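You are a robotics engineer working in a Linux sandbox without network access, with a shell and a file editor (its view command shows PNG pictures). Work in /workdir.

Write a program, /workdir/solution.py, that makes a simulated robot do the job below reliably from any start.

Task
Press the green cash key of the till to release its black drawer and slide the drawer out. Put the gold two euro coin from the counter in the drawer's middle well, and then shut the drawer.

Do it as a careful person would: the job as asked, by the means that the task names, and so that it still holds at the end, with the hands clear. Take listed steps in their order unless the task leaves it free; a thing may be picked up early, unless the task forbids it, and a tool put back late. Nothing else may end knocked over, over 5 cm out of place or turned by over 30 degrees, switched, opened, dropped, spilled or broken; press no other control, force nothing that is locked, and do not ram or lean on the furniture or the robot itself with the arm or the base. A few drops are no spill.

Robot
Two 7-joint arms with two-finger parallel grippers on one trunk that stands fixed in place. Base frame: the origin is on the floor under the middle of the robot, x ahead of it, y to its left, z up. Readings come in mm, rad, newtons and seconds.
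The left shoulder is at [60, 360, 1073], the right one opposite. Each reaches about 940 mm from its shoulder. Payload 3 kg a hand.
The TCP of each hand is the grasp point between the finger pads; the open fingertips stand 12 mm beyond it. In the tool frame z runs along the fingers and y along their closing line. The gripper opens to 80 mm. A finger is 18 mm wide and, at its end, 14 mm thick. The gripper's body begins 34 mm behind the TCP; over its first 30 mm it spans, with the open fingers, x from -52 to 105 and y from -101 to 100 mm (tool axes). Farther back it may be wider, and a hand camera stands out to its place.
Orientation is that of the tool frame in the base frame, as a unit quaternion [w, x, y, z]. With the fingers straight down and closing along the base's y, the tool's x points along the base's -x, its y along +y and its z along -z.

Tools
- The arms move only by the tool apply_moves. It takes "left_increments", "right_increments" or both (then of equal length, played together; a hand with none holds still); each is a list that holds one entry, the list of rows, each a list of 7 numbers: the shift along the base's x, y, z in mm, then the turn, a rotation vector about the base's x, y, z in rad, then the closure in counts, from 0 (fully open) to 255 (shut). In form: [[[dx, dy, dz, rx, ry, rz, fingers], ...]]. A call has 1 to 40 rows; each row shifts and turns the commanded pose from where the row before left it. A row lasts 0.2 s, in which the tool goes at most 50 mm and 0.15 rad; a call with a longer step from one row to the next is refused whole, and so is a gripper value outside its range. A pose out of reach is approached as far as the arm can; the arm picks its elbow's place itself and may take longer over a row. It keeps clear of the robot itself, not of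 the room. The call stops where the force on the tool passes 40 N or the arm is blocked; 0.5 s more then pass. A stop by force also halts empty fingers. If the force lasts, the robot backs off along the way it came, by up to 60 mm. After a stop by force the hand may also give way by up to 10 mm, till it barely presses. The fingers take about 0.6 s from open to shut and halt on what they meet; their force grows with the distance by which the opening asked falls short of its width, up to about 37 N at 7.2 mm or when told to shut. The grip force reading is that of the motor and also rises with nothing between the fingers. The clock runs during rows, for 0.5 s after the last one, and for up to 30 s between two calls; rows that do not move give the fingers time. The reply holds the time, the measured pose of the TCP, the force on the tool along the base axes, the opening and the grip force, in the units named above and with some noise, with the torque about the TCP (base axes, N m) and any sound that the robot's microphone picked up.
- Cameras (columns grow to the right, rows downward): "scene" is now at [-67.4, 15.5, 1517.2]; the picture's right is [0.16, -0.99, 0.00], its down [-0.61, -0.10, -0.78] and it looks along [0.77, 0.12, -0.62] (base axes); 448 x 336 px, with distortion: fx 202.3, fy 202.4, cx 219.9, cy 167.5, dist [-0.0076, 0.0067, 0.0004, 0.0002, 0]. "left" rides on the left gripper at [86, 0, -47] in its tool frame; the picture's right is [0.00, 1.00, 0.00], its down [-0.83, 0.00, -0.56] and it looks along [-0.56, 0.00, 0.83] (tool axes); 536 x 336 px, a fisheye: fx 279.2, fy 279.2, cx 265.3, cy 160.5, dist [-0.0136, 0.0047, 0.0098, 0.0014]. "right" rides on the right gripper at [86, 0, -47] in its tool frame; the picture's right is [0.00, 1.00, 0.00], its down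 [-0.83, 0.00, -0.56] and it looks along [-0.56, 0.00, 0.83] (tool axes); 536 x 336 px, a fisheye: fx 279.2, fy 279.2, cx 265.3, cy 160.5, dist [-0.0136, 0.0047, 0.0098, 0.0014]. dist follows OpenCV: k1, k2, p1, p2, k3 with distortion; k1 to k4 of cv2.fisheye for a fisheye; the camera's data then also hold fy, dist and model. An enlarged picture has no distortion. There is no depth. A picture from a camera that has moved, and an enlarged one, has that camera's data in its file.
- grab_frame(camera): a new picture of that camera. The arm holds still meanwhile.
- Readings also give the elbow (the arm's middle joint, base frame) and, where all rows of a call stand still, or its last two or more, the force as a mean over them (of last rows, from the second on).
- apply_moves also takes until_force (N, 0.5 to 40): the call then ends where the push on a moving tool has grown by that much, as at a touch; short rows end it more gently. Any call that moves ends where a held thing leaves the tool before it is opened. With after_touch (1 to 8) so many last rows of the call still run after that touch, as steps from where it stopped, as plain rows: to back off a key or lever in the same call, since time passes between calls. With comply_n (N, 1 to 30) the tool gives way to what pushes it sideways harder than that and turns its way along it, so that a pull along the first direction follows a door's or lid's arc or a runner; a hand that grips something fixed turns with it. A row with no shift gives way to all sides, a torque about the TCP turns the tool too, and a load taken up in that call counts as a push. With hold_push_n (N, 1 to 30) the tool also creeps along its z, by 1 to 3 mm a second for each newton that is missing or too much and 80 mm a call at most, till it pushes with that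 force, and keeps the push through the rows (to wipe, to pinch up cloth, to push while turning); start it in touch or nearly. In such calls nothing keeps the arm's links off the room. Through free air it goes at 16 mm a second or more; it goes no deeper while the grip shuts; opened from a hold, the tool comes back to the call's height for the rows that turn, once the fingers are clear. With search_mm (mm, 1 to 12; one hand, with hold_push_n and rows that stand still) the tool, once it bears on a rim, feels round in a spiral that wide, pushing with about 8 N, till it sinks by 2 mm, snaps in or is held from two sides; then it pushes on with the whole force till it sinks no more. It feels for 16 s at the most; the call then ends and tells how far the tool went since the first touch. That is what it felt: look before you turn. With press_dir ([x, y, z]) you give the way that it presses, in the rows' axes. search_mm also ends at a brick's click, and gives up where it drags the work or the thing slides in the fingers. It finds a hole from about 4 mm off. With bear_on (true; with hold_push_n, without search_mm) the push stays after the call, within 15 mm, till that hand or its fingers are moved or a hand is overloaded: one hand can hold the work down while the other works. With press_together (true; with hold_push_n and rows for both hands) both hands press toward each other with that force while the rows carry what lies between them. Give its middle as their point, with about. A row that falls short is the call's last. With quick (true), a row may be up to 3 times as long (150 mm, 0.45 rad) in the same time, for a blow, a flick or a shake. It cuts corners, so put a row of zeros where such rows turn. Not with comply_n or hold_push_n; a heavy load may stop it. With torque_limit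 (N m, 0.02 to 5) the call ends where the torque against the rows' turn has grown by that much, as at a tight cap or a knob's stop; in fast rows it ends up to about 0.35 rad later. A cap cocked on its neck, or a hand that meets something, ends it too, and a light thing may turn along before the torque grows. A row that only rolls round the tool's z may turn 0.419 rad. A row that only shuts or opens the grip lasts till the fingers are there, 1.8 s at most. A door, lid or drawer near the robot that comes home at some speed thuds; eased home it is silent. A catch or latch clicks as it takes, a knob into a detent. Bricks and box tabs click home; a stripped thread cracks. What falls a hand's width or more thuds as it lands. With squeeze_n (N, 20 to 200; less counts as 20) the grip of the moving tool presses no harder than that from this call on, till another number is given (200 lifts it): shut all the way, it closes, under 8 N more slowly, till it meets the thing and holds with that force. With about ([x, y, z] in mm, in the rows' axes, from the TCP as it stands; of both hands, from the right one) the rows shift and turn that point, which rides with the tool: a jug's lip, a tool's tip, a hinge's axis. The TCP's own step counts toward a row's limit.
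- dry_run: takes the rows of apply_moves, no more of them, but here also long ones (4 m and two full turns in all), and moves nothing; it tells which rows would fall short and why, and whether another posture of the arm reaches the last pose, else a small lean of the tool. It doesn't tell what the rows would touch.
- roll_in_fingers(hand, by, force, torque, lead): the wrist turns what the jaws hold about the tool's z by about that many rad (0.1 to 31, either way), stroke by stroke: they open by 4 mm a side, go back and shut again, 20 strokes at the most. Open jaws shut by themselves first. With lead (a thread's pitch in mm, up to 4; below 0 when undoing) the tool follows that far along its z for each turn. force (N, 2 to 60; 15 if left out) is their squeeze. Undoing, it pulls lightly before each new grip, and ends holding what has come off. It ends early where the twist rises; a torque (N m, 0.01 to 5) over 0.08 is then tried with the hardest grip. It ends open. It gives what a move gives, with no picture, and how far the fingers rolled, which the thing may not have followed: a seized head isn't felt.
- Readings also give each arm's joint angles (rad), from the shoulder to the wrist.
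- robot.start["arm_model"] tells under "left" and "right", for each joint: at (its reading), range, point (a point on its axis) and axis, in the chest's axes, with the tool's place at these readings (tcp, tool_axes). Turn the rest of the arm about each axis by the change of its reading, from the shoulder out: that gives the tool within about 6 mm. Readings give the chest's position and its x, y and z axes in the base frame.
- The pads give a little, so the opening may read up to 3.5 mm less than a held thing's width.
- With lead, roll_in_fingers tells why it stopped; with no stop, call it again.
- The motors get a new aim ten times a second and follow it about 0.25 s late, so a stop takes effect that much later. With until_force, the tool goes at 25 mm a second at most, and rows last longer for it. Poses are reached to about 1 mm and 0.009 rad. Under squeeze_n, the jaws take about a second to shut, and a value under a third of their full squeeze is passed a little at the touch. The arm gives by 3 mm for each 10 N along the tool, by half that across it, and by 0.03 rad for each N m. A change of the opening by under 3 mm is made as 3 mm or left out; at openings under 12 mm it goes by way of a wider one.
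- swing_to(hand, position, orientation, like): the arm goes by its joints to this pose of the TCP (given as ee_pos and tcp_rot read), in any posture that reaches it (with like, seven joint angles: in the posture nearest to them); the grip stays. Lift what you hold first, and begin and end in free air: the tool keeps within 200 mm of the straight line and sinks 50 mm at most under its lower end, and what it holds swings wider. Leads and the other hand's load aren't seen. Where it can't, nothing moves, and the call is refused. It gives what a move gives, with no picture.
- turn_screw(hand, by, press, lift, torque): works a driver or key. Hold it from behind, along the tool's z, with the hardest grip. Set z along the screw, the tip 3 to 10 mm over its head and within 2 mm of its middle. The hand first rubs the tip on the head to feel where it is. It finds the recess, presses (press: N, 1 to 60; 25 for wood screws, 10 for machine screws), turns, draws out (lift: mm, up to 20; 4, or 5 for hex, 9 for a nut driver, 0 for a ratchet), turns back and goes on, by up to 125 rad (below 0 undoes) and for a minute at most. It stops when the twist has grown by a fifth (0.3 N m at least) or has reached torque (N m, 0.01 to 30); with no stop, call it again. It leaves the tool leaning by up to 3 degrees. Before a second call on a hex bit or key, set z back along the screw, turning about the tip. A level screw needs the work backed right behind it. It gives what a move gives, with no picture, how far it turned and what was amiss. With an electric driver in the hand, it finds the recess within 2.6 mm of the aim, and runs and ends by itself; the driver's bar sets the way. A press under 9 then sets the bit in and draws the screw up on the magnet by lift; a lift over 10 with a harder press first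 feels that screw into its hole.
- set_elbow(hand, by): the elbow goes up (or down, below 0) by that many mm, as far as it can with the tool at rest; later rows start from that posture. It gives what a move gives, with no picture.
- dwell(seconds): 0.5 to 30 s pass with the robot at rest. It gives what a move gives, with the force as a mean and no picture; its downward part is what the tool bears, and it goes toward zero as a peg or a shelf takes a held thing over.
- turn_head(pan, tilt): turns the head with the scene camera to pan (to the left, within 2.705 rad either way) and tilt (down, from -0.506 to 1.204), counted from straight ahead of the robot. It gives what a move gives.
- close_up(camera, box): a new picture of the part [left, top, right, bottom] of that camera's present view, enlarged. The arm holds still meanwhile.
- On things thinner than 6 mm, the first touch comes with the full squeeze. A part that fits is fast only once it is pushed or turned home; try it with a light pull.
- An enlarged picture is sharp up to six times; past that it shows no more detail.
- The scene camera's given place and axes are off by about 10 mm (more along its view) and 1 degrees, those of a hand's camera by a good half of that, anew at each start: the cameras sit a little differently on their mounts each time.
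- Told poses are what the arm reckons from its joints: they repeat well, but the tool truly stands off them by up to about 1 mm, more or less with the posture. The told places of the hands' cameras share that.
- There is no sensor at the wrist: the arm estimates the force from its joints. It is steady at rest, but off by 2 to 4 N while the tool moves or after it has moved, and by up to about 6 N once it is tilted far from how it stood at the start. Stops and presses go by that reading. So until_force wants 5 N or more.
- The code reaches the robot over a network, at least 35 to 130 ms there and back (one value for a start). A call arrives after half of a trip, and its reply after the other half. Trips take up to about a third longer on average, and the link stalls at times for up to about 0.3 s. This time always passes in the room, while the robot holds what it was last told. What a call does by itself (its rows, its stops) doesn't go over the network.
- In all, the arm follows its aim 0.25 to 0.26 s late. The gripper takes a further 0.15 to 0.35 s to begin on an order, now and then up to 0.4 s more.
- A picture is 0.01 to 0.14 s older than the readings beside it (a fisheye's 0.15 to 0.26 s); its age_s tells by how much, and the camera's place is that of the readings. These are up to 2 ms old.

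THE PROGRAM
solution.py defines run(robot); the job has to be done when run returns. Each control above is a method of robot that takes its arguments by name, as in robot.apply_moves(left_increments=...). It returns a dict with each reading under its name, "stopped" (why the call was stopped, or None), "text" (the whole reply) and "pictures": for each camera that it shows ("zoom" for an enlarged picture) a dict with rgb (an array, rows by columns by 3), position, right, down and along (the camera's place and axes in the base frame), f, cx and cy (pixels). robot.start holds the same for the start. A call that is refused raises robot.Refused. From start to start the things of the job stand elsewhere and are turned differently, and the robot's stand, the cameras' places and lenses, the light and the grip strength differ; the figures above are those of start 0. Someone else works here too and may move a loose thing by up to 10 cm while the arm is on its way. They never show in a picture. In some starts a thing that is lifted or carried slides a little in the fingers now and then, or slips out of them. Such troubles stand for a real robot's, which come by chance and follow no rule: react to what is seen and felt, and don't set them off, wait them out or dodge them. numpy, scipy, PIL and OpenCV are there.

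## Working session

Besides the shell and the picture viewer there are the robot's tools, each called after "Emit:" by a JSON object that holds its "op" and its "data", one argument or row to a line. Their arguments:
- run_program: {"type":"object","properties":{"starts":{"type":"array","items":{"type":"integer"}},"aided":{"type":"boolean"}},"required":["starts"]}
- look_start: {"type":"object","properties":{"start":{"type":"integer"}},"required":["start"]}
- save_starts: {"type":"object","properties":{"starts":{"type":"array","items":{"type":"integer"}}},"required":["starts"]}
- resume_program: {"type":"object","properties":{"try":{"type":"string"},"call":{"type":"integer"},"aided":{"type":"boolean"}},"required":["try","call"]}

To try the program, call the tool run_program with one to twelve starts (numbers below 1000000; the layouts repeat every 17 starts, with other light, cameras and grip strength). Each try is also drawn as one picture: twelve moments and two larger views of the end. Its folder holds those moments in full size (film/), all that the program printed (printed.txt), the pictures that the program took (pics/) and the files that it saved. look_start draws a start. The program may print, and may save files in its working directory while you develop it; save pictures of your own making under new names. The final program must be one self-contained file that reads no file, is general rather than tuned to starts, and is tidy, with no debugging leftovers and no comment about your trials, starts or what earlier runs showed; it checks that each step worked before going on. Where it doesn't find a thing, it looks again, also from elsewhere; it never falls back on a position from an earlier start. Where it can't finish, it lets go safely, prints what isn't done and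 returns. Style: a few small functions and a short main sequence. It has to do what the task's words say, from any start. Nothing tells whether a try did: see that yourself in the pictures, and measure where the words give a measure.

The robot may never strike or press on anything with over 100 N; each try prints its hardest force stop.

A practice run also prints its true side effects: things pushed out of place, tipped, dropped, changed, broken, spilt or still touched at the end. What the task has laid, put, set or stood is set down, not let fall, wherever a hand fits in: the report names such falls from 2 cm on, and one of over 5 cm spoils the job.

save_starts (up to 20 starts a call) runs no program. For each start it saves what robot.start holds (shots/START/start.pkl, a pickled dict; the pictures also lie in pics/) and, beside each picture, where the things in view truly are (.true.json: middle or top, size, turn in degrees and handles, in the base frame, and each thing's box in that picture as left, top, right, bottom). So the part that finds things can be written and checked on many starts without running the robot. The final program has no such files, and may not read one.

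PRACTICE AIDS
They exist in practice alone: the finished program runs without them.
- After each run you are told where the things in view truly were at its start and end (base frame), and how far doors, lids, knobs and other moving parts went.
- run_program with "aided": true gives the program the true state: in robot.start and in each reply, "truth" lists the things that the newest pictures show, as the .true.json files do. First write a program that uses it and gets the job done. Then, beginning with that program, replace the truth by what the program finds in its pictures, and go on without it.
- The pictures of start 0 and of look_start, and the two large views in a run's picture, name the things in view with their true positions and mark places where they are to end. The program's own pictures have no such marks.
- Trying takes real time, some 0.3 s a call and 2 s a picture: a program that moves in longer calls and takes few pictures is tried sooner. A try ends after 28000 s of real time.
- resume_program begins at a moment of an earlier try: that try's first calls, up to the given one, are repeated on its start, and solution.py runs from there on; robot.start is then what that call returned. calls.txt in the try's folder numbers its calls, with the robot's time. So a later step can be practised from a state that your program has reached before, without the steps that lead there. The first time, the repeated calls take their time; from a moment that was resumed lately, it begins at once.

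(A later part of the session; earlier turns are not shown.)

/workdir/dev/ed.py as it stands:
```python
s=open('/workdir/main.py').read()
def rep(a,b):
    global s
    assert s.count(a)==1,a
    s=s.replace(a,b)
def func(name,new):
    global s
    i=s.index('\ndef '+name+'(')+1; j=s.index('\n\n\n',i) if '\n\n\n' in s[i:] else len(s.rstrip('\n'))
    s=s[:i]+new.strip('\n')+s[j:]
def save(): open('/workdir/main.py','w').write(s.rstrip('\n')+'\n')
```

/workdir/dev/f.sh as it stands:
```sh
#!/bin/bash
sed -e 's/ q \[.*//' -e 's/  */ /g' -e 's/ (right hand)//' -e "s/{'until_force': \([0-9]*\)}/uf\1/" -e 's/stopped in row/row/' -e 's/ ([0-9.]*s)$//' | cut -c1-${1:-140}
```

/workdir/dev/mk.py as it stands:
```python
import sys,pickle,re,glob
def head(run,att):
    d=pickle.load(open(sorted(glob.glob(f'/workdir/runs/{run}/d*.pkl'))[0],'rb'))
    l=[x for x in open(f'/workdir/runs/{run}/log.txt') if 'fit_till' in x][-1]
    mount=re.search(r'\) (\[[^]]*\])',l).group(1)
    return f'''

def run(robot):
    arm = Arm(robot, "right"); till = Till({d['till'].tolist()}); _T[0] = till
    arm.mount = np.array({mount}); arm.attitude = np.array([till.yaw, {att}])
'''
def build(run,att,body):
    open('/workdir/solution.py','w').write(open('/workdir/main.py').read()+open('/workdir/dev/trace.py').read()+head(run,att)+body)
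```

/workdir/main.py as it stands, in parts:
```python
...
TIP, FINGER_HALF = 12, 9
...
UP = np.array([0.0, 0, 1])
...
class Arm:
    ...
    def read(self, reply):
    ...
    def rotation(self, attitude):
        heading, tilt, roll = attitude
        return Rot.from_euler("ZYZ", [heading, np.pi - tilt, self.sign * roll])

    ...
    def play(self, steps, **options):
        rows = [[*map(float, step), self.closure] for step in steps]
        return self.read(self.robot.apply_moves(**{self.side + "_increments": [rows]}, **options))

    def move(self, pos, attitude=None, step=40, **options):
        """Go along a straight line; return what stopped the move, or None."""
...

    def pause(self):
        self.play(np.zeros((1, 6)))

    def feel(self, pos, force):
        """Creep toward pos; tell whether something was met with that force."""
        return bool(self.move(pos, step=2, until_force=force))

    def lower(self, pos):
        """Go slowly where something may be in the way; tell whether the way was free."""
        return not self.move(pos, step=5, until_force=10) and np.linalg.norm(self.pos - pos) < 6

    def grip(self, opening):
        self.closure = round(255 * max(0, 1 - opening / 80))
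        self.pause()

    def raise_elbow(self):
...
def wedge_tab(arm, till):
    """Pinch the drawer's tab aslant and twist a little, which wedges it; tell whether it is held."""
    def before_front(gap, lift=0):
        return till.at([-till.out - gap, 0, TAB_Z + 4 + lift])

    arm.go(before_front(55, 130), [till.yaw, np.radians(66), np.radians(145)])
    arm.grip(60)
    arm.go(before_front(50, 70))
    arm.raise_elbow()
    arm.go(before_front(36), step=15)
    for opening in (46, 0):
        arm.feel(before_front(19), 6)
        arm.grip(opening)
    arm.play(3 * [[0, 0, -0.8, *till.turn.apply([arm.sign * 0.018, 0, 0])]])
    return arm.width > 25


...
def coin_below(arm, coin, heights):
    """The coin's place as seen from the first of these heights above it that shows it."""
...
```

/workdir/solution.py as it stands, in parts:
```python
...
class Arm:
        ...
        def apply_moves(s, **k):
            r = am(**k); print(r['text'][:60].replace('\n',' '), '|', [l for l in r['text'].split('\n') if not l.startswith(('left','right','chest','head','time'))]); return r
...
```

```bash
cd /workdir && cp main.py dev/main_v6.py; paste <(sed -n 40,90p runs/024_start5014/calls.txt) <(sed -n 40,90p runs/024_start5001/calls.txt) <(sed -n 40,90p runs/026_start5014/calls.txt) | column -t; cat runs/024_start5014/printed.txt runs/024_start5001/printed.txt; echo ---; cat runs/025_start5014/printed.txt | head -30; tail -8 runs/025_start5014/solution.py; head -3 runs/025_start5014/calls.txt; grep -n -A22 '> pick_coin' runs/026_start5014/log.txt | dev/f.sh | head -40
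```

```text
Looking again: the coin slipped out of the fingers.
Done: the coin lies in the middle well and the drawer is shut.
Looking again: the coin slipped out of the fingers.
Done: the coin lies in the middle well and the drawer is shut.
---
None None [398.6, 32.2, 900.9] [0.8, -1.6, 0.6] 0.0 18.1
def run(robot):
    s = robot.start
    print(s["stopped"], s.get("heard"), s["right_ee_pos"], s["right_force"], s["right_gripper_width"], s["right_gripper_force"])
1 1.2 s turn_head
2 1.2 s close_up
3 2.8 s apply_moves
79:> pick_coin
80- 75.6 r n=1 [-430.1 0.2 219.8] w 42.0 F [0.7, -0.2, -0.4] G 0.1 M [ 0.1 0.1 -0. ]
81- 77.1 r n=4 [-420.7 -21.5 190.2] w 42.0 F [0.3, -0.3, 0.0] G 0.1 M [0. 0.1 0.1]
82-> coin_below
83- 81.0 r n=17 [-420.8 -22. 111. ] w 42.0 F [1.1, -1.4, -1.4] uf10 G 0.1 M [0.2 0.1 0.2]
84- 81.8 r n=1 [-420.9 -22.1 111. ] w 42.0 F [1.1, -1.5, -1.4] G 0.0 M [0.2 0.1 0.2]
85- best disc 0.66 d04
86-= find_coin [400.8, 32.8, 850.7]
87-= coin_below [400.8, 32.8, 850.7]
88-> coin_below
89- 85.4 r n=15 [-422.7 -20.4 39.7] w 42.0 F [1.0, -1.2, -2.2] uf10 G 0.0 M [0.3 0.1 0.2]
90- 86.2 r n=1 [-422.7 -20.3 40. ] w 42.0 F [1.1, -1.3, -2.1] G 0.1 M [0.2 0.1 0.2]
91- best disc 0.51 d05
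92-= find_coin [399.8, 32.8, 850.7]
93-= coin_below [399.8, 32.8, 850.7]
94- 87.8 r n=5 [-422.5 -21.2 20. ] w 42.0 F [0.7, -1.5, -0.2] uf10 G 0.0 M [0.2 0.1 0. ]
95- 89.8 r n=8 [-422.7 -20.8 12. ] w 42.0 F [-0.5, -1.4, -0.3] uf6 row 7: touch G 0.6 M [0.2 0.1 0.1]
96- 90.5 r n=1 [-422.7 -20.9 12. ] w 41.8 F [-1.6, -1.7, 2.5] G 0.0 M [0.4 0.1 0.1]
97- 92.2 r n=1 [-421.8 -21. 12.2] w 24.4 F [-1.5, -1.1, 2.4] G 22.6 M [0.2 0.1 0. ]
98- 93.7 r n=5 [-421.9 -22. 48.9] w 24.1 F [0.8, -1.8, -1.5] G 22.9 M [ 0.1 0.1 -0.1]
99-> carry_over_front
100- 94.5 r n=1 [-422. 0.7 48.3] w 24.4 F [-0.1, -0.1, -0.7] G 23.4 M [ 0.2 -0. 0.1]
101- 95.6 r n=3 [-349.1 -0.7 50. ] w 24.4 F [-2.3, -1.4, -0.2] G 23.0 M [ 0.1 -0.2 -0. ]bash: column: command not found
```

```bash
cd /workdir && f(){ awk '{printf "%s %5.1f %s\n",$1,$2-p,substr($4,1,5); p=$2}' runs/$1/calls.txt | sed -n 16,68p; }; paste <(f 024_start5014) <(f 026_start5014) <(f 024_start5001) <(f 026_start5001)
```

```text
16   1.6 apply	16   1.6 apply	16   1.5 apply	16   1.5 apply
17   2.3 apply	17   1.6 apply	17   2.3 apply	17   1.9 apply
18   2.7 apply	18   1.9 apply	18   2.8 apply	18   2.2 apply
19   3.0 apply	19   3.1 apply	19   2.7 apply	19   2.6 apply
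20   1.7 apply	20   1.8 apply	20   2.4 apply	20   1.6 apply
21   0.8 apply	21   0.7 apply	21   0.8 apply	21   0.7 apply
22   2.3 apply	22   2.3 apply	22   1.8 apply	22   2.4 apply
23   1.9 apply	23   1.9 apply	23   1.2 apply	23   1.9 apply
24   3.3 apply	24   3.4 apply	24   3.3 apply	24   3.3 apply
25   1.0 apply	25   1.1 apply	25   1.2 apply	25   1.2 apply
26   2.8 apply	26   2.7 apply	26   2.8 apply	26   3.5 apply
27   1.3 apply	27   1.4 apply	27   1.2 apply	27   1.3 apply
28   1.0 apply	28   1.2 apply	28   1.0 apply	28   0.9 apply
29   1.2 set_e	29   1.3 set_e	29   1.6 set_e	29   1.6 set_e
30   1.6 apply	30   1.7 apply	30   2.4 apply	30   1.7 apply
31   2.5 apply	31   2.5 apply	31   2.4 apply	31   2.3 apply
32   1.0 apply	32   1.0 apply	32   1.2 apply	32   1.0 apply
33   1.0 apply	33   1.2 apply	33   1.3 apply	33   1.1 apply
34   1.1 apply	34   1.1 apply	34   1.0 apply	34   1.0 apply
35   2.2 apply	35   2.2 apply	35   2.2 apply	35   2.2 apply
36   2.9 apply	36   2.9 apply	36   3.0 apply	36   3.0 apply
37   1.2 apply	37   1.2 apply	37   1.0 apply	37   1.2 apply
38   0.9 apply	38   0.9 apply	38   1.0 apply	38   1.0 apply
39   1.3 apply	39   1.2 apply	39   1.2 apply	39   2.0 apply
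40   2.6 apply	40   2.5 apply	40   2.7 apply	40   3.3 apply
41   0.7 apply	41   0.8 apply	41   0.9 apply	41   0.8 apply
42   0.1 grab_	42   0.0 grab_	42   0.1 grab_	42   0.1 grab_
43   1.1 apply	43   1.7 apply	43   1.9 apply	43   1.9 apply
44   1.6 apply	44   1.3 apply	44   1.3 apply	44   1.3 apply
45   1.5 apply	45   1.4 apply	45   1.5 apply	45   1.4 apply
46   3.7 apply	46   3.7 apply	46   3.8 apply	46   3.8 apply
47   1.2 apply	47   1.2 apply	47   1.2 apply	47   1.2 apply
48   1.3 apply	48   1.3 apply	48   1.2 apply	48   1.2 apply
49   0.7 apply	49   0.7 apply	49   0.8 apply	49   0.8 apply
50   0.1 grab_	50   0.1 grab_	50   0.1 grab_	50   0.1 grab_
51   1.5 apply	51   1.5 apply	51   1.6 apply	51   1.8 apply
52   0.8 apply	52   0.8 apply	52   0.8 apply	52   0.8 apply
53   0.0 grab_	53   0.0 grab_	53   0.1 grab_	53   0.1 grab_
54   1.5 apply	54   1.3 apply	54   1.3 apply	54   1.2 apply
55   1.3 apply	55   1.5 apply	55   1.4 apply	55   1.4 apply
56   4.0 apply	56   3.9 apply	56   3.8 apply	56   4.0 apply
57   0.7 apply	57   0.8 apply	57   0.7 apply	57   0.8 apply
58   0.1 grab_	58   0.0 grab_	58   0.1 grab_	58   0.1 grab_
59   3.4 apply	59   3.6 apply	59   3.6 apply	59   3.6 apply
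60   0.7 apply	60   0.8 apply	60   0.8 apply	60   0.8 apply
61   0.0 grab_	61   0.0 grab_	61   0.1 grab_	61   0.0 grab_
62   1.4 apply	62   1.6 apply	62   1.4 apply	62   1.7 apply
63   1.9 apply	63   2.0 apply	63   1.9 apply	63   1.6 apply
64   0.8 apply	64   0.7 apply	64   0.8 apply	64   0.8 apply
65   1.0 apply	65   1.7 apply	65   1.0 apply	65   1.2 apply
66   1.5 apply	66   1.5 apply	66   0.9 apply	66   1.6 apply
67   1.7 apply	67   0.8 apply	67   1.8 apply	67   0.8 apply
68   2.0 apply	68   1.1 apply	68   2.0 apply	68   1.4 apply
```

```bash
cd /workdir && cp runs/025_start5014/solution.py solution.py; tail -2 runs/025_start5014/calls.txt
```

```text
65 91.8 s apply_moves
66 93.3 s apply_moves
```

Emit:
{"op": "resume_program", "data": {
  "try": "024_start5014",
  "call": 65
}}

```text
start 5014: the program ran to its end; ended at 92 s after 0 calls; force stops 1, the hardest at 40 N; side effects: coin is still touched; picture: runs/032_start5014/film.png
truly, at the start (base frame, mm): cash key middle [920.0, -69.0, 994.0], slid to -0.0 (shut 0.0, open 4.0); cash drawer middle [944.0, 46.0, 884.0], slid to 0.0 (shut 0.0, open 220.0); two euro coin middle [401.0, 32.0, 851.0], turned -91.0 degrees; screw cap middle [641.0, 480.0, 1010.0], turned -91.0 degrees; card reader five key middle [578.0, 265.0, 881.0], slid to -0.0 (shut 0.0, open 2.0); card reader cancel key middle [544.0, 277.0, 875.0], slid to -0.0 (shut 0.0, open 2.0); card reader enter key middle [548.0, 244.0, 875.0], slid to -0.0 (shut 0.0, open 2.0); screw cap middle [662.0, 570.0, 1010.0], turned -91.0 degrees; card reader middle [619.0, 270.0, 876.0], turned -83.0 degrees; desk bell middle [419.0, 282.0, 881.0], turned -91.0 degrees
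truly, at the end (base frame, mm): cash key middle [920.0, -69.0, 994.0], slid to -0.0 (shut 0.0, open 4.0); cash drawer middle [728.0, 49.0, 884.0], slid to 215.5 (shut 0.0, open 220.0); two euro coin middle [401.0, 32.0, 851.0], turned -90.0 degrees; middle coin well top [672.0, 49.0, 864.0], turned -91.0 degrees; dip dish middle [496.0, -19.0, 865.0], turned -91.0 degrees; bank card middle [477.0, 132.0, 850.0], turned -79.0 degrees; desk bell middle [419.0, 282.0, 881.0], turned -91.0 degrees; card reader enter key middle [548.0, 244.0, 875.0], slid to -0.0 (shut 0.0, open 2.0); card reader cancel key middle [544.0, 277.0, 875.0], slid to -0.0 (shut 0.0, open 2.0); card reader five key middle [578.0, 265.0, 881.0], slid to -0.0 (shut 0.0, open 2.0); card reader middle [619.0, 270.0, 876.0], turned -83.0 degrees; screw cap middle [641.0, 480.0, 1010.0], turned -91.0 degrees; second base unit door middle [357.0, 168.0, 484.0], turned to 0.0 degrees (shut 0.0, open 108.0); screw cap middle [662.0, 570.0, 1010.0], turned -91.0 degrees
truly, parts that move: cash key slides from 0 (shut) to 4 (open) mm: -0 at the start, -0 to 3.7 on the way, -0 at the end; cash drawer slides from 0 (shut) to 220 (open) mm: 0 at the start, 0 to 215.5 on the way, 215.5 at the end; card reader five key slides from 0 (shut) to 2 (open) mm: -0 at the start, -0 to -0 on the way, -0 at the end; card reader cancel key slides from 0 (shut) to 2 (open) mm: -0 at the start, -0 to -0 on the way, -0 at the end; card reader enter key slides from 0 (shut) to 2 (open) mm: -0 at the start, -0 to -0 on the way, -0 at the end; double zero key slides from 0 (shut) to 4 (open) mm: -0 at the start, -0 to -0 on the way, -0 at the end; card key slides from 0 (shut) to 4 (open) mm: -0 at the start, -0 to -0 on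 the way, -0 at the end; three key slides from 0 (shut) to 4 (open) mm: -0 at the start, -0 to -0 on the way, -0 at the end
stopped in row 1 (right hand): the force on the tool passed its limit at 40 N (the readings are from after the stop); the commanded pose is now the measured one None [398.7, 32.6, 862.6] [-0.7, -1.5, -0.1] 24.4 23.3
```

```bash
cd /workdir && grep -l squeeze_n dev/*.py runs/*/solution.py | head; grep -h squeeze_n dev/*.py | head; cat dev/cyc.py; grep -c "passed its limit" runs/*/log.txt | grep -v ':0'; grep -h -B1 -A1 "passed its limit" runs/0[12]*/log.txt | dev/f.sh 160 | head -30
```

```text
dev/x1.py
runs/011_start13/solution.py
    arm.grip(0, squeeze_n=20)


PRE = [1.2]
def run(robot):
    arms = [Arm(robot, side) for side in SHOULDERS]
    arm, till = choose_arm(arms, spot_till(robot))
    feel_counter(arm, till)
    res = []
    for i in range(12):
        PRE[0] = (0, 1.2)[i % 2]
        coin, pic = search_counter(arm, till, 0)
        if coin is None: res.append('lost'); break
        att = free_attitude(arm, till, coin, pic, np.pi)
        if att is None: res.append('noatt'); break
        k = -1
        try:
            pick_coin(arm, coin, att)
            for k in range(6):
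                arm.go(till.at([(-350, -420)[k % 2], 0, (60, 45)[k % 2]]), [till.yaw, 0, np.pi], step=25)
                if i < 4 and k in (0, 5): arm.look()
            k = 6
            lay_coin(arm, till.at([-420, 0, 0]))
            res.append(f'{PRE[0]}:ok')
        except Missed as m:
            res.append(f'{PRE[0]}:{str(m)[9:16]}@{k}')
        arm.go(arm.pos + 100 * UP)
    print(res)
runs/007_start0/log.txt:1
runs/012_start13/log.txt:3
runs/012_start8/log.txt:3
runs/012_start9/log.txt:3
= find_coin [334.6, 235.5, 850.6]
 136.3 r n=2 [-417. 196.3 62. ] w 42.4 F [0.7, -0.6, 3.1] row 2: the force on the tool passed its limit at 61 N (the reading G 0.1 M [0.2 0.1 0.1]
! pick_coin Trouble('the right hand fell short: row 2: the force on the tool passed its limit at 61 N (the readings are from after the stop); the commanded pose
! stow_coin Trouble('the right hand fell short: row 2: the force on the tool passed its limit at 61 N (the readings are from after the stop); the commanded pose
> withdraw
--
 209.0 r n=4 [-381.2 -0.5 119.6] w 24.1 F [2.3, 1.3, 0.8] G 41.2 M [-0.2 0.2 0.1]
 211.2 r n=7 [-382.2 0.3 28.2] w 24.1 F [-1.3, 1.8, 4.2] row 7: the force on the tool passed its limit at 48 N (the reading G 41.2 M [-0.2 -0.2 0. ]
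! lay_coin Trouble('the right hand fell short: row 7: the force on the tool passed its limit at 48 N (the readings are from after the stop); the commanded pose 
! stow_coin Trouble('the right hand fell short: row 7: the force on the tool passed its limit at 48 N (the readings are from after the stop); the commanded pose
> withdraw
--
= find_coin [314.1, 381.8, 850.2]
 118.4 r n=2 [-413.3 198.6 53.1] w 42.1 F [-0.1, 1.4, 3.5] row 2: the force on the tool passed its limit at 62 N (the reading G 0.1 M [-0.1 0.1 -0. ]
! pick_coin Trouble('the right hand fell short: row 2: the force on the tool passed its limit at 62 N (the readings are from after the stop); the commanded pose
! stow_coin Trouble('the right hand fell short: row 2: the force on the tool passed its limit at 62 N (the readings are from after the stop); the commanded pose
> withdraw
```

```bash
cd /workdir && cat dev/x1.py | head -40; PYTHONPATH=dev python - <<'E'
from mk import *
build('026_start5014','0, np.pi','''    arm.closure = round(255 * (1 - 42 / 80))
    h, t, r = arm.rot.as_euler("ZYZ") if False else (0, 0, 0)
    best = min(np.radians(np.arange(-15, 226, 15)), key=lambda r: (arm.rotation([till.yaw, 0, r]).inv() * arm.rot).magnitude())
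    arm.attitude[2] = best
    coin = np.array([399.8, 32.8, 850.7])
    for i in range(36):
        mode = "ABC"[i % 3]
        arm.lower(coin + (TIP + 8) * UP)
        arm.feel(coin + (TIP - 8) * UP, 6)
        arm.move(arm.pos - 1.2 * UP)
        if mode == "B":
            arm.grip(29)
        arm.closure = 255
        r = robot.apply_moves(right_increments=[[[0, 0, 0, 0, 0, 0, 255]]], squeeze_n=20 if mode == "C" else 200)
        s = arm.read(r); w = arm.width
        arm.move(arm.pos + 10 * UP, step=8)
        w2 = arm.width
        print(mode, (s or "")[55:80], w, w2, r["right_gripper_force"], r["right_force"][2])
        if w2 > 20:
            arm.feel(coin + (TIP - 8) * UP, 6)
        arm.closure = round(255 * (1 - 42 / 80))
        arm.play(np.zeros((1, 6)), squeeze_n=200)
        if w2 < 20 or i % 6 == 5:
            coin = coin_below(arm, coin, (40, 110))
''')
E
```

```text
def run(robot):
    arm = Arm(robot, 'right'); arm.closure = 255
    yaw = -0.0785
    till = Till([*(np.array([823.8, -114.2, 995.2 - 0.6]) - Rot.from_euler('z', yaw).apply(KEYS[0])), yaw]); _T[0] = till
    arm.attitude = np.array([yaw, np.radians(60), np.pi / 2])
    att = [yaw, np.radians(70), np.pi * 0.75]
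    arm.grip(44)
    arm.go(till.at([-55, 0, 90]), att)
    arm.go(till.at([-36, 0, 69.5]), step=8)
    arm.feel(till.at([-14, 0, 69.5]), 6)
    arm.snap()
    arm.grip(0, squeeze_n=20)
    arm.snap()
    robot.close_up(camera='scene', box=[150, 112, 298, 223])
    _log('att err', np.round((arm.rotation(att).inv() * arm.rot).as_rotvec() * 57.3, 1))
    for i in range(6):
        arm.play([[*till.turn.apply([-2, 0, 0]), 0, 0, 0]])
    arm.move(till.at([-122, 0, 69.5]), step=8)
    arm.snap()
    arm.grip(44)
    arm.go(arm.pos + till.turn.apply([-25, 0, 8]), step=15)
    print(open('log.txt').read())
```

Emit:
{"op": "resume_program", "data": {
  "try": "026_start5014",
  "call": 61
}}

```text
start 5014: the program ran to its end; ended at 444 s after 282 calls; force stops 0; side effects: none; picture: runs/033_start5014/film.png
truly, at the start (base frame, mm): cash key middle [920.0, -69.0, 994.0], slid to -0.0 (shut 0.0, open 4.0); cash drawer middle [944.0, 46.0, 884.0], slid to 0.0 (shut 0.0, open 220.0); two euro coin middle [401.0, 32.0, 851.0], turned -91.0 degrees; screw cap middle [641.0, 480.0, 1010.0], turned -91.0 degrees; card reader five key middle [578.0, 265.0, 881.0], slid to -0.0 (shut 0.0, open 2.0); card reader cancel key middle [544.0, 277.0, 875.0], slid to -0.0 (shut 0.0, open 2.0); card reader enter key middle [548.0, 244.0, 875.0], slid to -0.0 (shut 0.0, open 2.0); screw cap middle [662.0, 570.0, 1010.0], turned -91.0 degrees; card reader middle [619.0, 270.0, 876.0], turned -83.0 degrees; desk bell middle [419.0, 282.0, 881.0], turned -91.0 degrees
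truly, at the end (base frame, mm): cash key middle [920.0, -69.0, 994.0], slid to -0.0 (shut 0.0, open 4.0); cash drawer middle [728.0, 49.0, 884.0], slid to 215.8 (shut 0.0, open 220.0); two euro coin middle [407.0, 32.0, 851.0], turned -90.0 degrees; middle coin well top [672.0, 49.0, 864.0], turned -91.0 degrees; dip dish middle [496.0, -19.0, 865.0], turned -91.0 degrees; bank card middle [477.0, 132.0, 850.0], turned -79.0 degrees; desk bell middle [419.0, 282.0, 881.0], turned -91.0 degrees; card reader enter key middle [548.0, 244.0, 875.0], slid to -0.0 (shut 0.0, open 2.0); card reader cancel key middle [544.0, 277.0, 875.0], slid to -0.0 (shut 0.0, open 2.0); card reader five key middle [578.0, 265.0, 881.0], slid to -0.0 (shut 0.0, open 2.0); card reader middle [619.0, 270.0, 876.0], turned -83.0 degrees; screw cap middle [641.0, 480.0, 1010.0], turned -91.0 degrees; screw cap middle [662.0, 570.0, 1010.0], turned -91.0 degrees; second base unit door middle [357.0, 168.0, 484.0], turned to 0.0 degrees (shut 0.0, open 108.0)
truly, parts that move: cash key slides from 0 (shut) to 4 (open) mm: -0 at the start, -0 to 3.7 on the way, -0 at the end; cash drawer slides from 0 (shut) to 220 (open) mm: 0 at the start, 0 to 215.8 on the way, 215.8 at the end; card reader five key slides from 0 (shut) to 2 (open) mm: -0 at the start, -0 to -0 on the way, -0 at the end; card reader cancel key slides from 0 (shut) to 2 (open) mm: -0 at the start, -0 to -0 on the way, -0 at the end; card reader enter key slides from 0 (shut) to 2 (open) mm: -0 at the start, -0 to -0 on the way, -0 at the end; double zero key slides from 0 (shut) to 4 (open) mm: -0 at the start, -0 to -0 on the way, -0 at the end; card key slides from 0 (shut) to 4 (open) mm: -0 at the start, -0 to -0 on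 the way, -0 at the end; three key slides from 0 (shut) to 4 (open) mm: -0 at the start, -0 to -0 on the way, -0 at the end
A  24.1 24.1 23.3 1.1
B  24.4 24.4 22.7 2.4
C  24.4 24.4 17.9 3.6
A  24.4 24.4 23.2 3.5
B  24.4 24.4 23.0 2.2
C  24.4 24.4 18.0 4.1
A  24.4 24.4 23.1 2.7
B  24.4 24.4 22.6 5.3
C  24.6 24.4 18.5 2.3
A  24.4 24.4 22.9 1.4
B  24.4 24.4 22.9 4.0
C  24.4 24.4 18.0 4.6
A  24.4 24.4 23.0 2.1
B  24.4 24.4 23.0 1.4
C  24.4 24.4 18.2 2.7
A  24.4 24.4 23.1 2.9
B  24.4 24.4 23.0 1.5
C  24.4 24.4 18.6 2.5
A  24.4 24.4 23.2 2.0
B  24.4 24.4 23.1 2.1
C  24.4 24.4 18.2 3.4
A  24.4 24.4 22.5 4.2
B  24.4 24.4 23.2 3.0
C  24.4 24.4 18.3 2.0
A  24.4 24.4 22.9 1.5
B  24.4 24.4 22.8 4.7
C  24.4 24.4 17.9 2.5
A  24.4 24.4 23.0 4.4
B  24.4 24.4 22.8 2.7
C  24.4 24.4 18.4 3.3
A  24.4 24.4 23.0 3.5
B  24.4 24.4 22.7 2.3
C  24.4 24.4 17.8 2.4
A  24.4 24.4 22.5 1.9
B  24.4 24.4 23.4 2.6
C  24.4 24.4 18.4 -0.3
```

```bash
cd /workdir && cat > solution.py <<'E'
def run(robot):
    def show(s): print((s["stopped"] or "")[:85], s["time"], s["right_ee_pos"], s["right_tcp_rot"], s["right_force"], s["right_moment"], s["right_gripper_width"], s["right_gripper_force"])
    show(robot.start)
    show(robot.apply_moves(right_increments=[[[0,0,0,0,0,0,255]]]))
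    show(robot.apply_moves(right_increments=[[[0,0,0,0,0,0,255]]]))
    for i in range(4): show(robot.apply_moves(right_increments=[[[0,0,3,0,0,0,255]]]))
E
```

```text
(no output)
```

Emit:
{"op": "resume_program", "data": {
  "try": "024_start5014",
  "call": 64
}}

```text
start 5014: the program ran to its end; ended at 96 s after 6 calls; force stops 1, the hardest at 40 N; side effects: coin is still touched; picture: runs/034_start5014/film.png
truly, at the start (base frame, mm): cash key middle [920.0, -69.0, 994.0], slid to -0.0 (shut 0.0, open 4.0); cash drawer middle [944.0, 46.0, 884.0], slid to 0.0 (shut 0.0, open 220.0); two euro coin middle [401.0, 32.0, 851.0], turned -91.0 degrees; screw cap middle [641.0, 480.0, 1010.0], turned -91.0 degrees; card reader five key middle [578.0, 265.0, 881.0], slid to -0.0 (shut 0.0, open 2.0); card reader cancel key middle [544.0, 277.0, 875.0], slid to -0.0 (shut 0.0, open 2.0); card reader enter key middle [548.0, 244.0, 875.0], slid to -0.0 (shut 0.0, open 2.0); screw cap middle [662.0, 570.0, 1010.0], turned -91.0 degrees; card reader middle [619.0, 270.0, 876.0], turned -83.0 degrees; desk bell middle [419.0, 282.0, 881.0], turned -91.0 degrees
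truly, at the end (base frame, mm): cash key middle [920.0, -69.0, 994.0], slid to -0.0 (shut 0.0, open 4.0); cash drawer middle [728.0, 49.0, 884.0], slid to 215.5 (shut 0.0, open 220.0); two euro coin middle [402.0, 32.0, 863.0], turned -91.0 degrees; middle coin well top [672.0, 49.0, 864.0], turned -91.0 degrees; dip dish middle [496.0, -19.0, 865.0], turned -91.0 degrees; bank card middle [477.0, 132.0, 850.0], turned -79.0 degrees; desk bell middle [419.0, 282.0, 881.0], turned -91.0 degrees; card reader enter key middle [548.0, 244.0, 875.0], slid to -0.0 (shut 0.0, open 2.0); card reader cancel key middle [544.0, 277.0, 875.0], slid to -0.0 (shut 0.0, open 2.0); card reader five key middle [578.0, 265.0, 881.0], slid to -0.0 (shut 0.0, open 2.0); card reader middle [619.0, 270.0, 876.0], turned -83.0 degrees; screw cap middle [641.0, 480.0, 1010.0], turned -91.0 degrees; screw cap middle [662.0, 570.0, 1010.0], turned -91.0 degrees; second base unit door middle [357.0, 168.0, 484.0], turned to 0.0 degrees (shut 0.0, open 108.0)
truly, parts that move: cash key slides from 0 (shut) to 4 (open) mm: -0 at the start, -0 to 3.7 on the way, -0 at the end; cash drawer slides from 0 (shut) to 220 (open) mm: 0 at the start, 0 to 215.5 on the way, 215.5 at the end; card reader five key slides from 0 (shut) to 2 (open) mm: -0 at the start, -0 to -0 on the way, -0 at the end; card reader cancel key slides from 0 (shut) to 2 (open) mm: -0 at the start, -0 to -0 on the way, -0 at the end; card reader enter key slides from 0 (shut) to 2 (open) mm: -0 at the start, -0 to -0 on the way, -0 at the end; double zero key slides from 0 (shut) to 4 (open) mm: -0 at the start, -0 to -0 on the way, -0 at the end; card key slides from 0 (shut) to 4 (open) mm: -0 at the start, -0 to -0 on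 the way, -0 at the end; three key slides from 0 (shut) to 4 (open) mm: -0 at the start, -0 to -0 on the way, -0 at the end
 90.8 [398.6, 32.5, 862.7] [0.0, 1.0, -0.004, 0.004] [0.4, -2.5, 2.4] [0.28, 0.11, 0.14] 42.0 0.1
stopped in row 1 (right hand): the force on the tool passed its limit at 40 N (the re 91.8 [398.6, 32.6, 862.7] [0.0, 1.0, -0.004, 0.004] [-0.7, -1.5, -0.1] [0.24, -0.11, -0.03] 24.4 23.4
 93.1 [398.9, 32.8, 862.7] [0.0, 1.0, -0.004, 0.003] [-0.8, -1.9, -0.1] [0.26, -0.13, -0.03] 24.4 23.2
 93.9 [398.9, 32.6, 865.7] [0.0, 1.0, -0.004, 0.003] [-0.4, -3.0, -0.7] [0.37, 0.06, -0.05] 24.4 23.0
 94.6 [398.7, 32.4, 868.8] [0.0, 1.0, -0.004, 0.003] [-0.1, -1.4, -2.0] [0.24, 0.11, -0.05] 24.4 22.8
 95.4 [399.0, 32.6, 871.3] [0.0, 1.0, -0.004, 0.003] [-0.3, -2.0, -1.3] [0.27, -0.03, 0.01] 24.4 23.8
 96.1 [398.9, 32.5, 875.0] [0.0, 1.0, -0.004, 0.003] [0.5, -2.3, -1.9] [0.32, 0.11, -0.15] 24.4 23.3
```

```bash
cd /workdir && cat > solution.py <<'E'
def run(robot):
    def show(s): print((s["stopped"] or "")[:85], s["time"], s["right_ee_pos"], s["right_tcp_rot"], s["right_force"], s["right_moment"], s["right_gripper_width"], s["right_gripper_force"])
    show(robot.start)
    show(robot.apply_moves(right_increments=[[[0,0,0,0,0,0,255]]], squeeze_n=60))
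    show(robot.apply_moves(right_increments=[[[0,0,7.6,0,0,0,255]]*5]))
E
```

```text
(no output)
```

Emit:
{"op": "resume_program", "data": {
  "try": "024_start5014",
  "call": 64
}}

```text
start 5014: the program ran to its end; ended at 93 s after 2 calls; force stops 1, the hardest at 40 N; side effects: none; picture: runs/035_start5014/film.png
truly, at the start (base frame, mm): cash key middle [920.0, -69.0, 994.0], slid to -0.0 (shut 0.0, open 4.0); cash drawer middle [944.0, 46.0, 884.0], slid to 0.0 (shut 0.0, open 220.0); two euro coin middle [401.0, 32.0, 851.0], turned -91.0 degrees; screw cap middle [641.0, 480.0, 1010.0], turned -91.0 degrees; card reader five key middle [578.0, 265.0, 881.0], slid to -0.0 (shut 0.0, open 2.0); card reader cancel key middle [544.0, 277.0, 875.0], slid to -0.0 (shut 0.0, open 2.0); card reader enter key middle [548.0, 244.0, 875.0], slid to -0.0 (shut 0.0, open 2.0); screw cap middle [662.0, 570.0, 1010.0], turned -91.0 degrees; card reader middle [619.0, 270.0, 876.0], turned -83.0 degrees; desk bell middle [419.0, 282.0, 881.0], turned -91.0 degrees
truly, at the end (base frame, mm): cash key middle [920.0, -69.0, 994.0], slid to -0.0 (shut 0.0, open 4.0); cash drawer middle [728.0, 49.0, 884.0], slid to 215.5 (shut 0.0, open 220.0); two euro coin middle [402.0, 33.0, 851.0], turned -90.0 degrees; middle coin well top [672.0, 49.0, 864.0], turned -91.0 degrees; dip dish middle [496.0, -19.0, 865.0], turned -91.0 degrees; bank card middle [477.0, 132.0, 850.0], turned -79.0 degrees; desk bell middle [419.0, 282.0, 881.0], turned -91.0 degrees; card reader enter key middle [548.0, 244.0, 875.0], slid to -0.0 (shut 0.0, open 2.0); twenty cent coin middle [670.0, -51.0, 865.0], turned -91.0 degrees; card reader cancel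 key middle [544.0, 277.0, 875.0], slid to -0.0 (shut 0.0, open 2.0); card reader five key middle [578.0, 265.0, 881.0], slid to -0.0 (shut 0.0, open 2.0); two cent coin middle [692.0, 134.0, 865.0], turned -91.0 degrees; card reader middle [619.0, 270.0, 876.0], turned -83.0 degrees; screw cap middle [641.0, 480.0, 1010.0], turned -91.0 degrees; screw cap middle [662.0, 570.0, 1010.0], turned -91.0 degrees; second base unit door middle [357.0, 168.0, 484.0], turned to 0.0 degrees (shut 0.0, open 108.0)
truly, parts that move: cash key slides from 0 (shut) to 4 (open) mm: -0 at the start, -0 to -0 on the way, -0 at the end; cash drawer slides from 0 (shut) to 220 (open) mm: 0 at the start, 0 to 215.5 on the way, 215.5 at the end; card reader five key slides from 0 (shut) to 2 (open) mm: -0 at the start, -0 to -0 on the way, -0 at the end; card reader cancel key slides from 0 (shut) to 2 (open) mm: -0 at the start, -0 to -0 on the way, -0 at the end; card reader enter key slides from 0 (shut) to 2 (open) mm: -0 at the start, -0 to -0 on the way, -0 at the end; second base unit door turns from 0 (shut) to 108 (open) degrees: 0 at the start, 0 to 0 on the way, 0 at the end
 90.8 [398.6, 32.5, 862.7] [0.0, 1.0, -0.004, 0.004] [0.4, -2.5, 2.4] [0.28, 0.11, 0.14] 42.0 0.1
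stopped in row 1 (right hand): the force on the tool passed its limit at 40 N (the re 91.8 [398.6, 32.6, 862.7] [0.0, 1.0, -0.004, 0.004] [-0.7, -1.5, -0.1] [0.24, -0.11, -0.03] 24.4 23.4
 93.3 [398.4, 32.1, 901.0] [0.0, 1.0, -0.004, 0.003] [0.7, -1.4, 0.5] [0.13, 0.07, -0.06] 0.0 16.6
```

```bash
cd /workdir && cat > solution.py <<'E'
def run(robot):
    def show(s): print((s["stopped"] or "")[:85], s["time"], s["right_ee_pos"], s["right_tcp_rot"], s["right_force"], s["right_moment"], s["right_gripper_width"], s["right_gripper_force"])
    show(robot.start)
    show(robot.apply_moves(right_increments=[[[0,0,0,0,0,0,163]]]))
    show(robot.apply_moves(right_increments=[[[0,0,0,0,0,0,255]]]))
    show(robot.apply_moves(right_increments=[[[0,0,7.6,0,0,0,255]]*5]))
E
```

```text
(no output)
```

Emit:
{"op": "resume_program", "data": {
  "try": "024_start5014",
  "call": 64
}}

```text
start 5014: the program ran to its end; ended at 95 s after 3 calls; force stops 0; side effects: coin is still touched; picture: runs/036_start5014/film.png
truly, at the start (base frame, mm): cash key middle [920.0, -69.0, 994.0], slid to -0.0 (shut 0.0, open 4.0); cash drawer middle [944.0, 46.0, 884.0], slid to 0.0 (shut 0.0, open 220.0); two euro coin middle [401.0, 32.0, 851.0], turned -91.0 degrees; screw cap middle [641.0, 480.0, 1010.0], turned -91.0 degrees; card reader five key middle [578.0, 265.0, 881.0], slid to -0.0 (shut 0.0, open 2.0); card reader cancel key middle [544.0, 277.0, 875.0], slid to -0.0 (shut 0.0, open 2.0); card reader enter key middle [548.0, 244.0, 875.0], slid to -0.0 (shut 0.0, open 2.0); screw cap middle [662.0, 570.0, 1010.0], turned -91.0 degrees; card reader middle [619.0, 270.0, 876.0], turned -83.0 degrees; desk bell middle [419.0, 282.0, 881.0],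 turned -91.0 degrees
truly, at the end (base frame, mm): cash key middle [920.0, -69.0, 994.0], slid to -0.0 (shut 0.0, open 4.0); cash drawer middle [728.0, 49.0, 884.0], slid to 215.5 (shut 0.0, open 220.0); two euro coin middle [401.0, 32.0, 888.0], turned -91.0 degrees; middle coin well top [672.0, 49.0, 864.0], turned -91.0 degrees; dip dish middle [496.0, -19.0, 865.0], turned -91.0 degrees; bank card middle [477.0, 132.0, 850.0], turned -79.0 degrees; desk bell middle [419.0, 282.0, 881.0], turned -91.0 degrees; card reader enter key middle [548.0, 244.0, 875.0], slid to -0.0 (shut 0.0, open 2.0); twenty cent coin middle [670.0, -51.0, 865.0], turned -91.0 degrees; card reader cancel key middle [544.0, 277.0, 875.0], slid to -0.0 (shut 0.0, open 2.0); card reader five key middle [578.0, 265.0, 881.0], slid to -0.0 (shut 0.0, open 2.0); two cent coin middle [692.0, 134.0, 865.0], turned -91.0 degrees; card reader middle [619.0, 270.0, 876.0], turned -83.0 degrees; screw cap middle [641.0, 480.0, 1010.0], turned -91.0 degrees; screw cap middle [662.0, 570.0, 1010.0], turned -91.0 degrees; second base unit door middle [357.0, 168.0, 484.0], turned to 0.0 degrees (shut 0.0, open 108.0)
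truly, parts that move: cash key slides from 0 (shut) to 4 (open) mm: -0 at the start, -0 to -0 on the way, -0 at the end; cash drawer slides from 0 (shut) to 220 (open) mm: 0 at the start, 0 to 215.5 on the way, 215.5 at the end; card reader five key slides from 0 (shut) to 2 (open) mm: -0 at the start, -0 to -0 on the way, -0 at the end; card reader cancel key slides from 0 (shut) to 2 (open) mm: -0 at the start, -0 to -0 on the way, -0 at the end; card reader enter key slides from 0 (shut) to 2 (open) mm: -0 at the start, -0 to -0 on the way, -0 at the end; second base unit door turns from 0 (shut) to 108 (open) degrees: 0 at the start, 0 to 0 on the way, 0 at the end
 90.8 [398.6, 32.5, 862.7] [0.0, 1.0, -0.004, 0.004] [0.4, -2.5, 2.4] [0.28, 0.11, 0.14] 42.0 0.1
 91.9 [398.7, 32.7, 862.7] [0.0, 1.0, -0.004, 0.004] [0.1, -2.3, 2.9] [0.29, 0.08, 0.12] 29.0 0.1
 93.1 [398.7, 32.0, 862.7] [0.0, 1.0, -0.004, 0.004] [-0.2, -1.8, 3.5] [0.32, 0.07, 0.12] 24.4 23.2
 94.6 [398.5, 32.0, 899.3] [0.0, 1.0, -0.004, 0.004] [-0.1, 0.0, -1.4] [0.16, 0.06, 0.06] 24.4 23.0
```

Emit:
{"op": "resume_program", "data": {
  "try": "024_start5001",
  "call": 64
}}

```text
start 5001: the program ran to its end; ended at 99 s after 3 calls; force stops 0; side effects: coin is still touched; picture: runs/037_start5001/film.png
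truly, at the start (base frame, mm): cash key middle [894.0, -65.0, 994.0], slid to -0.0 (shut 0.0, open 4.0); cash drawer middle [911.0, 52.0, 884.0], slid to 0.0 (shut 0.0, open 220.0); two euro coin middle [370.0, 5.0, 851.0], turned -87.0 degrees; screw cap middle [583.0, 466.0, 1010.0], turned -87.0 degrees; card reader five key middle [533.0, 248.0, 881.0], slid to -0.0 (shut 0.0, open 2.0); card reader enter key middle [504.0, 226.0, 875.0], slid to -0.0 (shut 0.0, open 2.0); card reader cancel key middle [498.0, 258.0, 875.0], slid to -0.0 (shut 0.0, open 2.0); card reader middle [573.0, 256.0, 876.0], turned -79.0 degrees; desk bell middle [373.0, 256.0, 881.0], turned -87.0 degrees; bank card middle [440.0, 109.0, 850.0], turned -75.0 degrees; drum tap middle [923.0, 367.0, 1160.0], turned to 0.0 degrees (shut 0.0, open 90.0); screw cap middle [599.0, 557.0, 1010.0], turned -87.0 degrees; empty refill bottle middle [583.0, 466.0, 932.0], turned -87.0 degrees; till power switch middle [900.0, 141.0, 992.0], turned to -8.0 degrees (shut 8.0, open -8.0)
truly, at the end (base frame, mm): cash drawer middle [698.0, 41.0, 884.0], slid to 212.8 (shut 0.0, open 220.0); two euro coin middle [370.0, 5.0, 888.0], turned -87.0 degrees; middle coin well top [642.0, 39.0, 864.0], turned -87.0 degrees; dip dish middle [468.0, -40.0, 865.0], turned -87.0 degrees; bank card middle [440.0, 109.0, 850.0], turned -75.0 degrees; desk bell middle [373.0, 256.0, 881.0], turned -87.0 degrees; card reader enter key middle [504.0, 226.0, 875.0], slid to -0.0 (shut 0.0, open 2.0); card reader cancel key middle [498.0, 258.0, 875.0], slid to -0.0 (shut 0.0, open 2.0); card reader five key middle [533.0, 248.0, 881.0], slid to -0.0 (shut 0.0, open 2.0); card reader middle [573.0, 256.0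, 876.0], turned -79.0 degrees; screw cap middle [583.0, 466.0, 1010.0], turned -87.0 degrees; screw cap middle [599.0, 557.0, 1010.0], turned -87.0 degrees; second base unit door middle [318.0, 138.0, 484.0], turned to 0.0 degrees (shut 0.0, open 108.0); empty refill bottle middle [583.0, 466.0, 932.0], turned -87.0 degrees
truly, parts that move: cash key slides from 0 (shut) to 4 (open) mm: -0 at the start, -0 to 3.9 on the way, -0 at the end; cash drawer slides from 0 (shut) to 220 (open) mm: 0 at the start, 0 to 212.8 on the way, 212.8 at the end; card reader five key slides from 0 (shut) to 2 (open) mm: -0 at the start, -0 to -0 on the way, -0 at the end; card reader enter key slides from 0 (shut) to 2 (open) mm: -0 at the start, -0 to -0 on the way, -0 at the end; card reader cancel key slides from 0 (shut) to 2 (open) mm: -0 at the start, -0 to -0 on the way, -0 at the end; drum tap turns from 0 (shut) to 90 (open) degrees: 0 at the start, 0 to 0 on the way, 0 at the end; till power switch turns from 8 (shut) to -8 (open) degrees: -8 at the start, -8 to -8 on the way, -8 at the end; double zero key slides from 0 (shut) to 4 (open) mm: -0 at the start, -0 to -0 on the way, -0 at the end
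 94.5 [370.6, 5.1, 861.7] [0.001, 1.0, 0.024, -0.003] [2.4, -1.7, 4.4] [-0.02, 0.25, 0.03] 41.9 0.4
 95.6 [370.6, 5.1, 861.7] [0.001, 1.0, 0.024, -0.003] [2.3, -2.1, 5.1] [0.01, 0.2, -0.02] 29.0 0.2
 96.8 [370.7, 5.2, 861.7] [0.001, 1.0, 0.024, -0.002] [2.7, -1.9, 5.1] [0.01, 0.2, 0.0] 24.4 23.5
 98.3 [370.8, 4.8, 898.6] [0.001, 1.0, 0.024, -0.003] [1.2, -3.0, -0.4] [0.23, 0.12, -0.1] 24.4 24.1
```

```bash
cd /workdir && PYTHONPATH=dev python - <<'E'
from ed import *
rep('''    def pause(self):
        self.play(np.zeros((1, 6)))
''','''    def pause(self):
        return self.play(np.zeros((1, 6)))
''')
rep('''        self.closure = round(255 * max(0, 1 - opening / 80))
        self.pause()
''','''        """Set the fingers, and give them time once more if a stop cut them short."""
        self.closure = round(255 * max(0, 1 - opening / 80))
        if self.pause():
            self.pause()
''')
rep('''    arm.move(arm.pos - 1.2 * UP)
    arm.grip(0)
''','''    arm.move(arm.pos - 1.2 * UP)
    for opening in (29, 0):
        arm.grip(opening)
''')
rep('''"""Pinch the drawer's tab aslant and twist a little, which wedges it; tell whether it is held."""''','''"""Pinch the drawer's tab aslant, then twist and bear down a little to wedge it; tell if it is held."""''')
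save()
E
cat main.py dev/trace.py > solution.py; grep -l " l n=.*uf\| l n=.*until" runs/*/log.txt
```

```text
runs/009_start7/log.txt
runs/009_start9/log.txt
```

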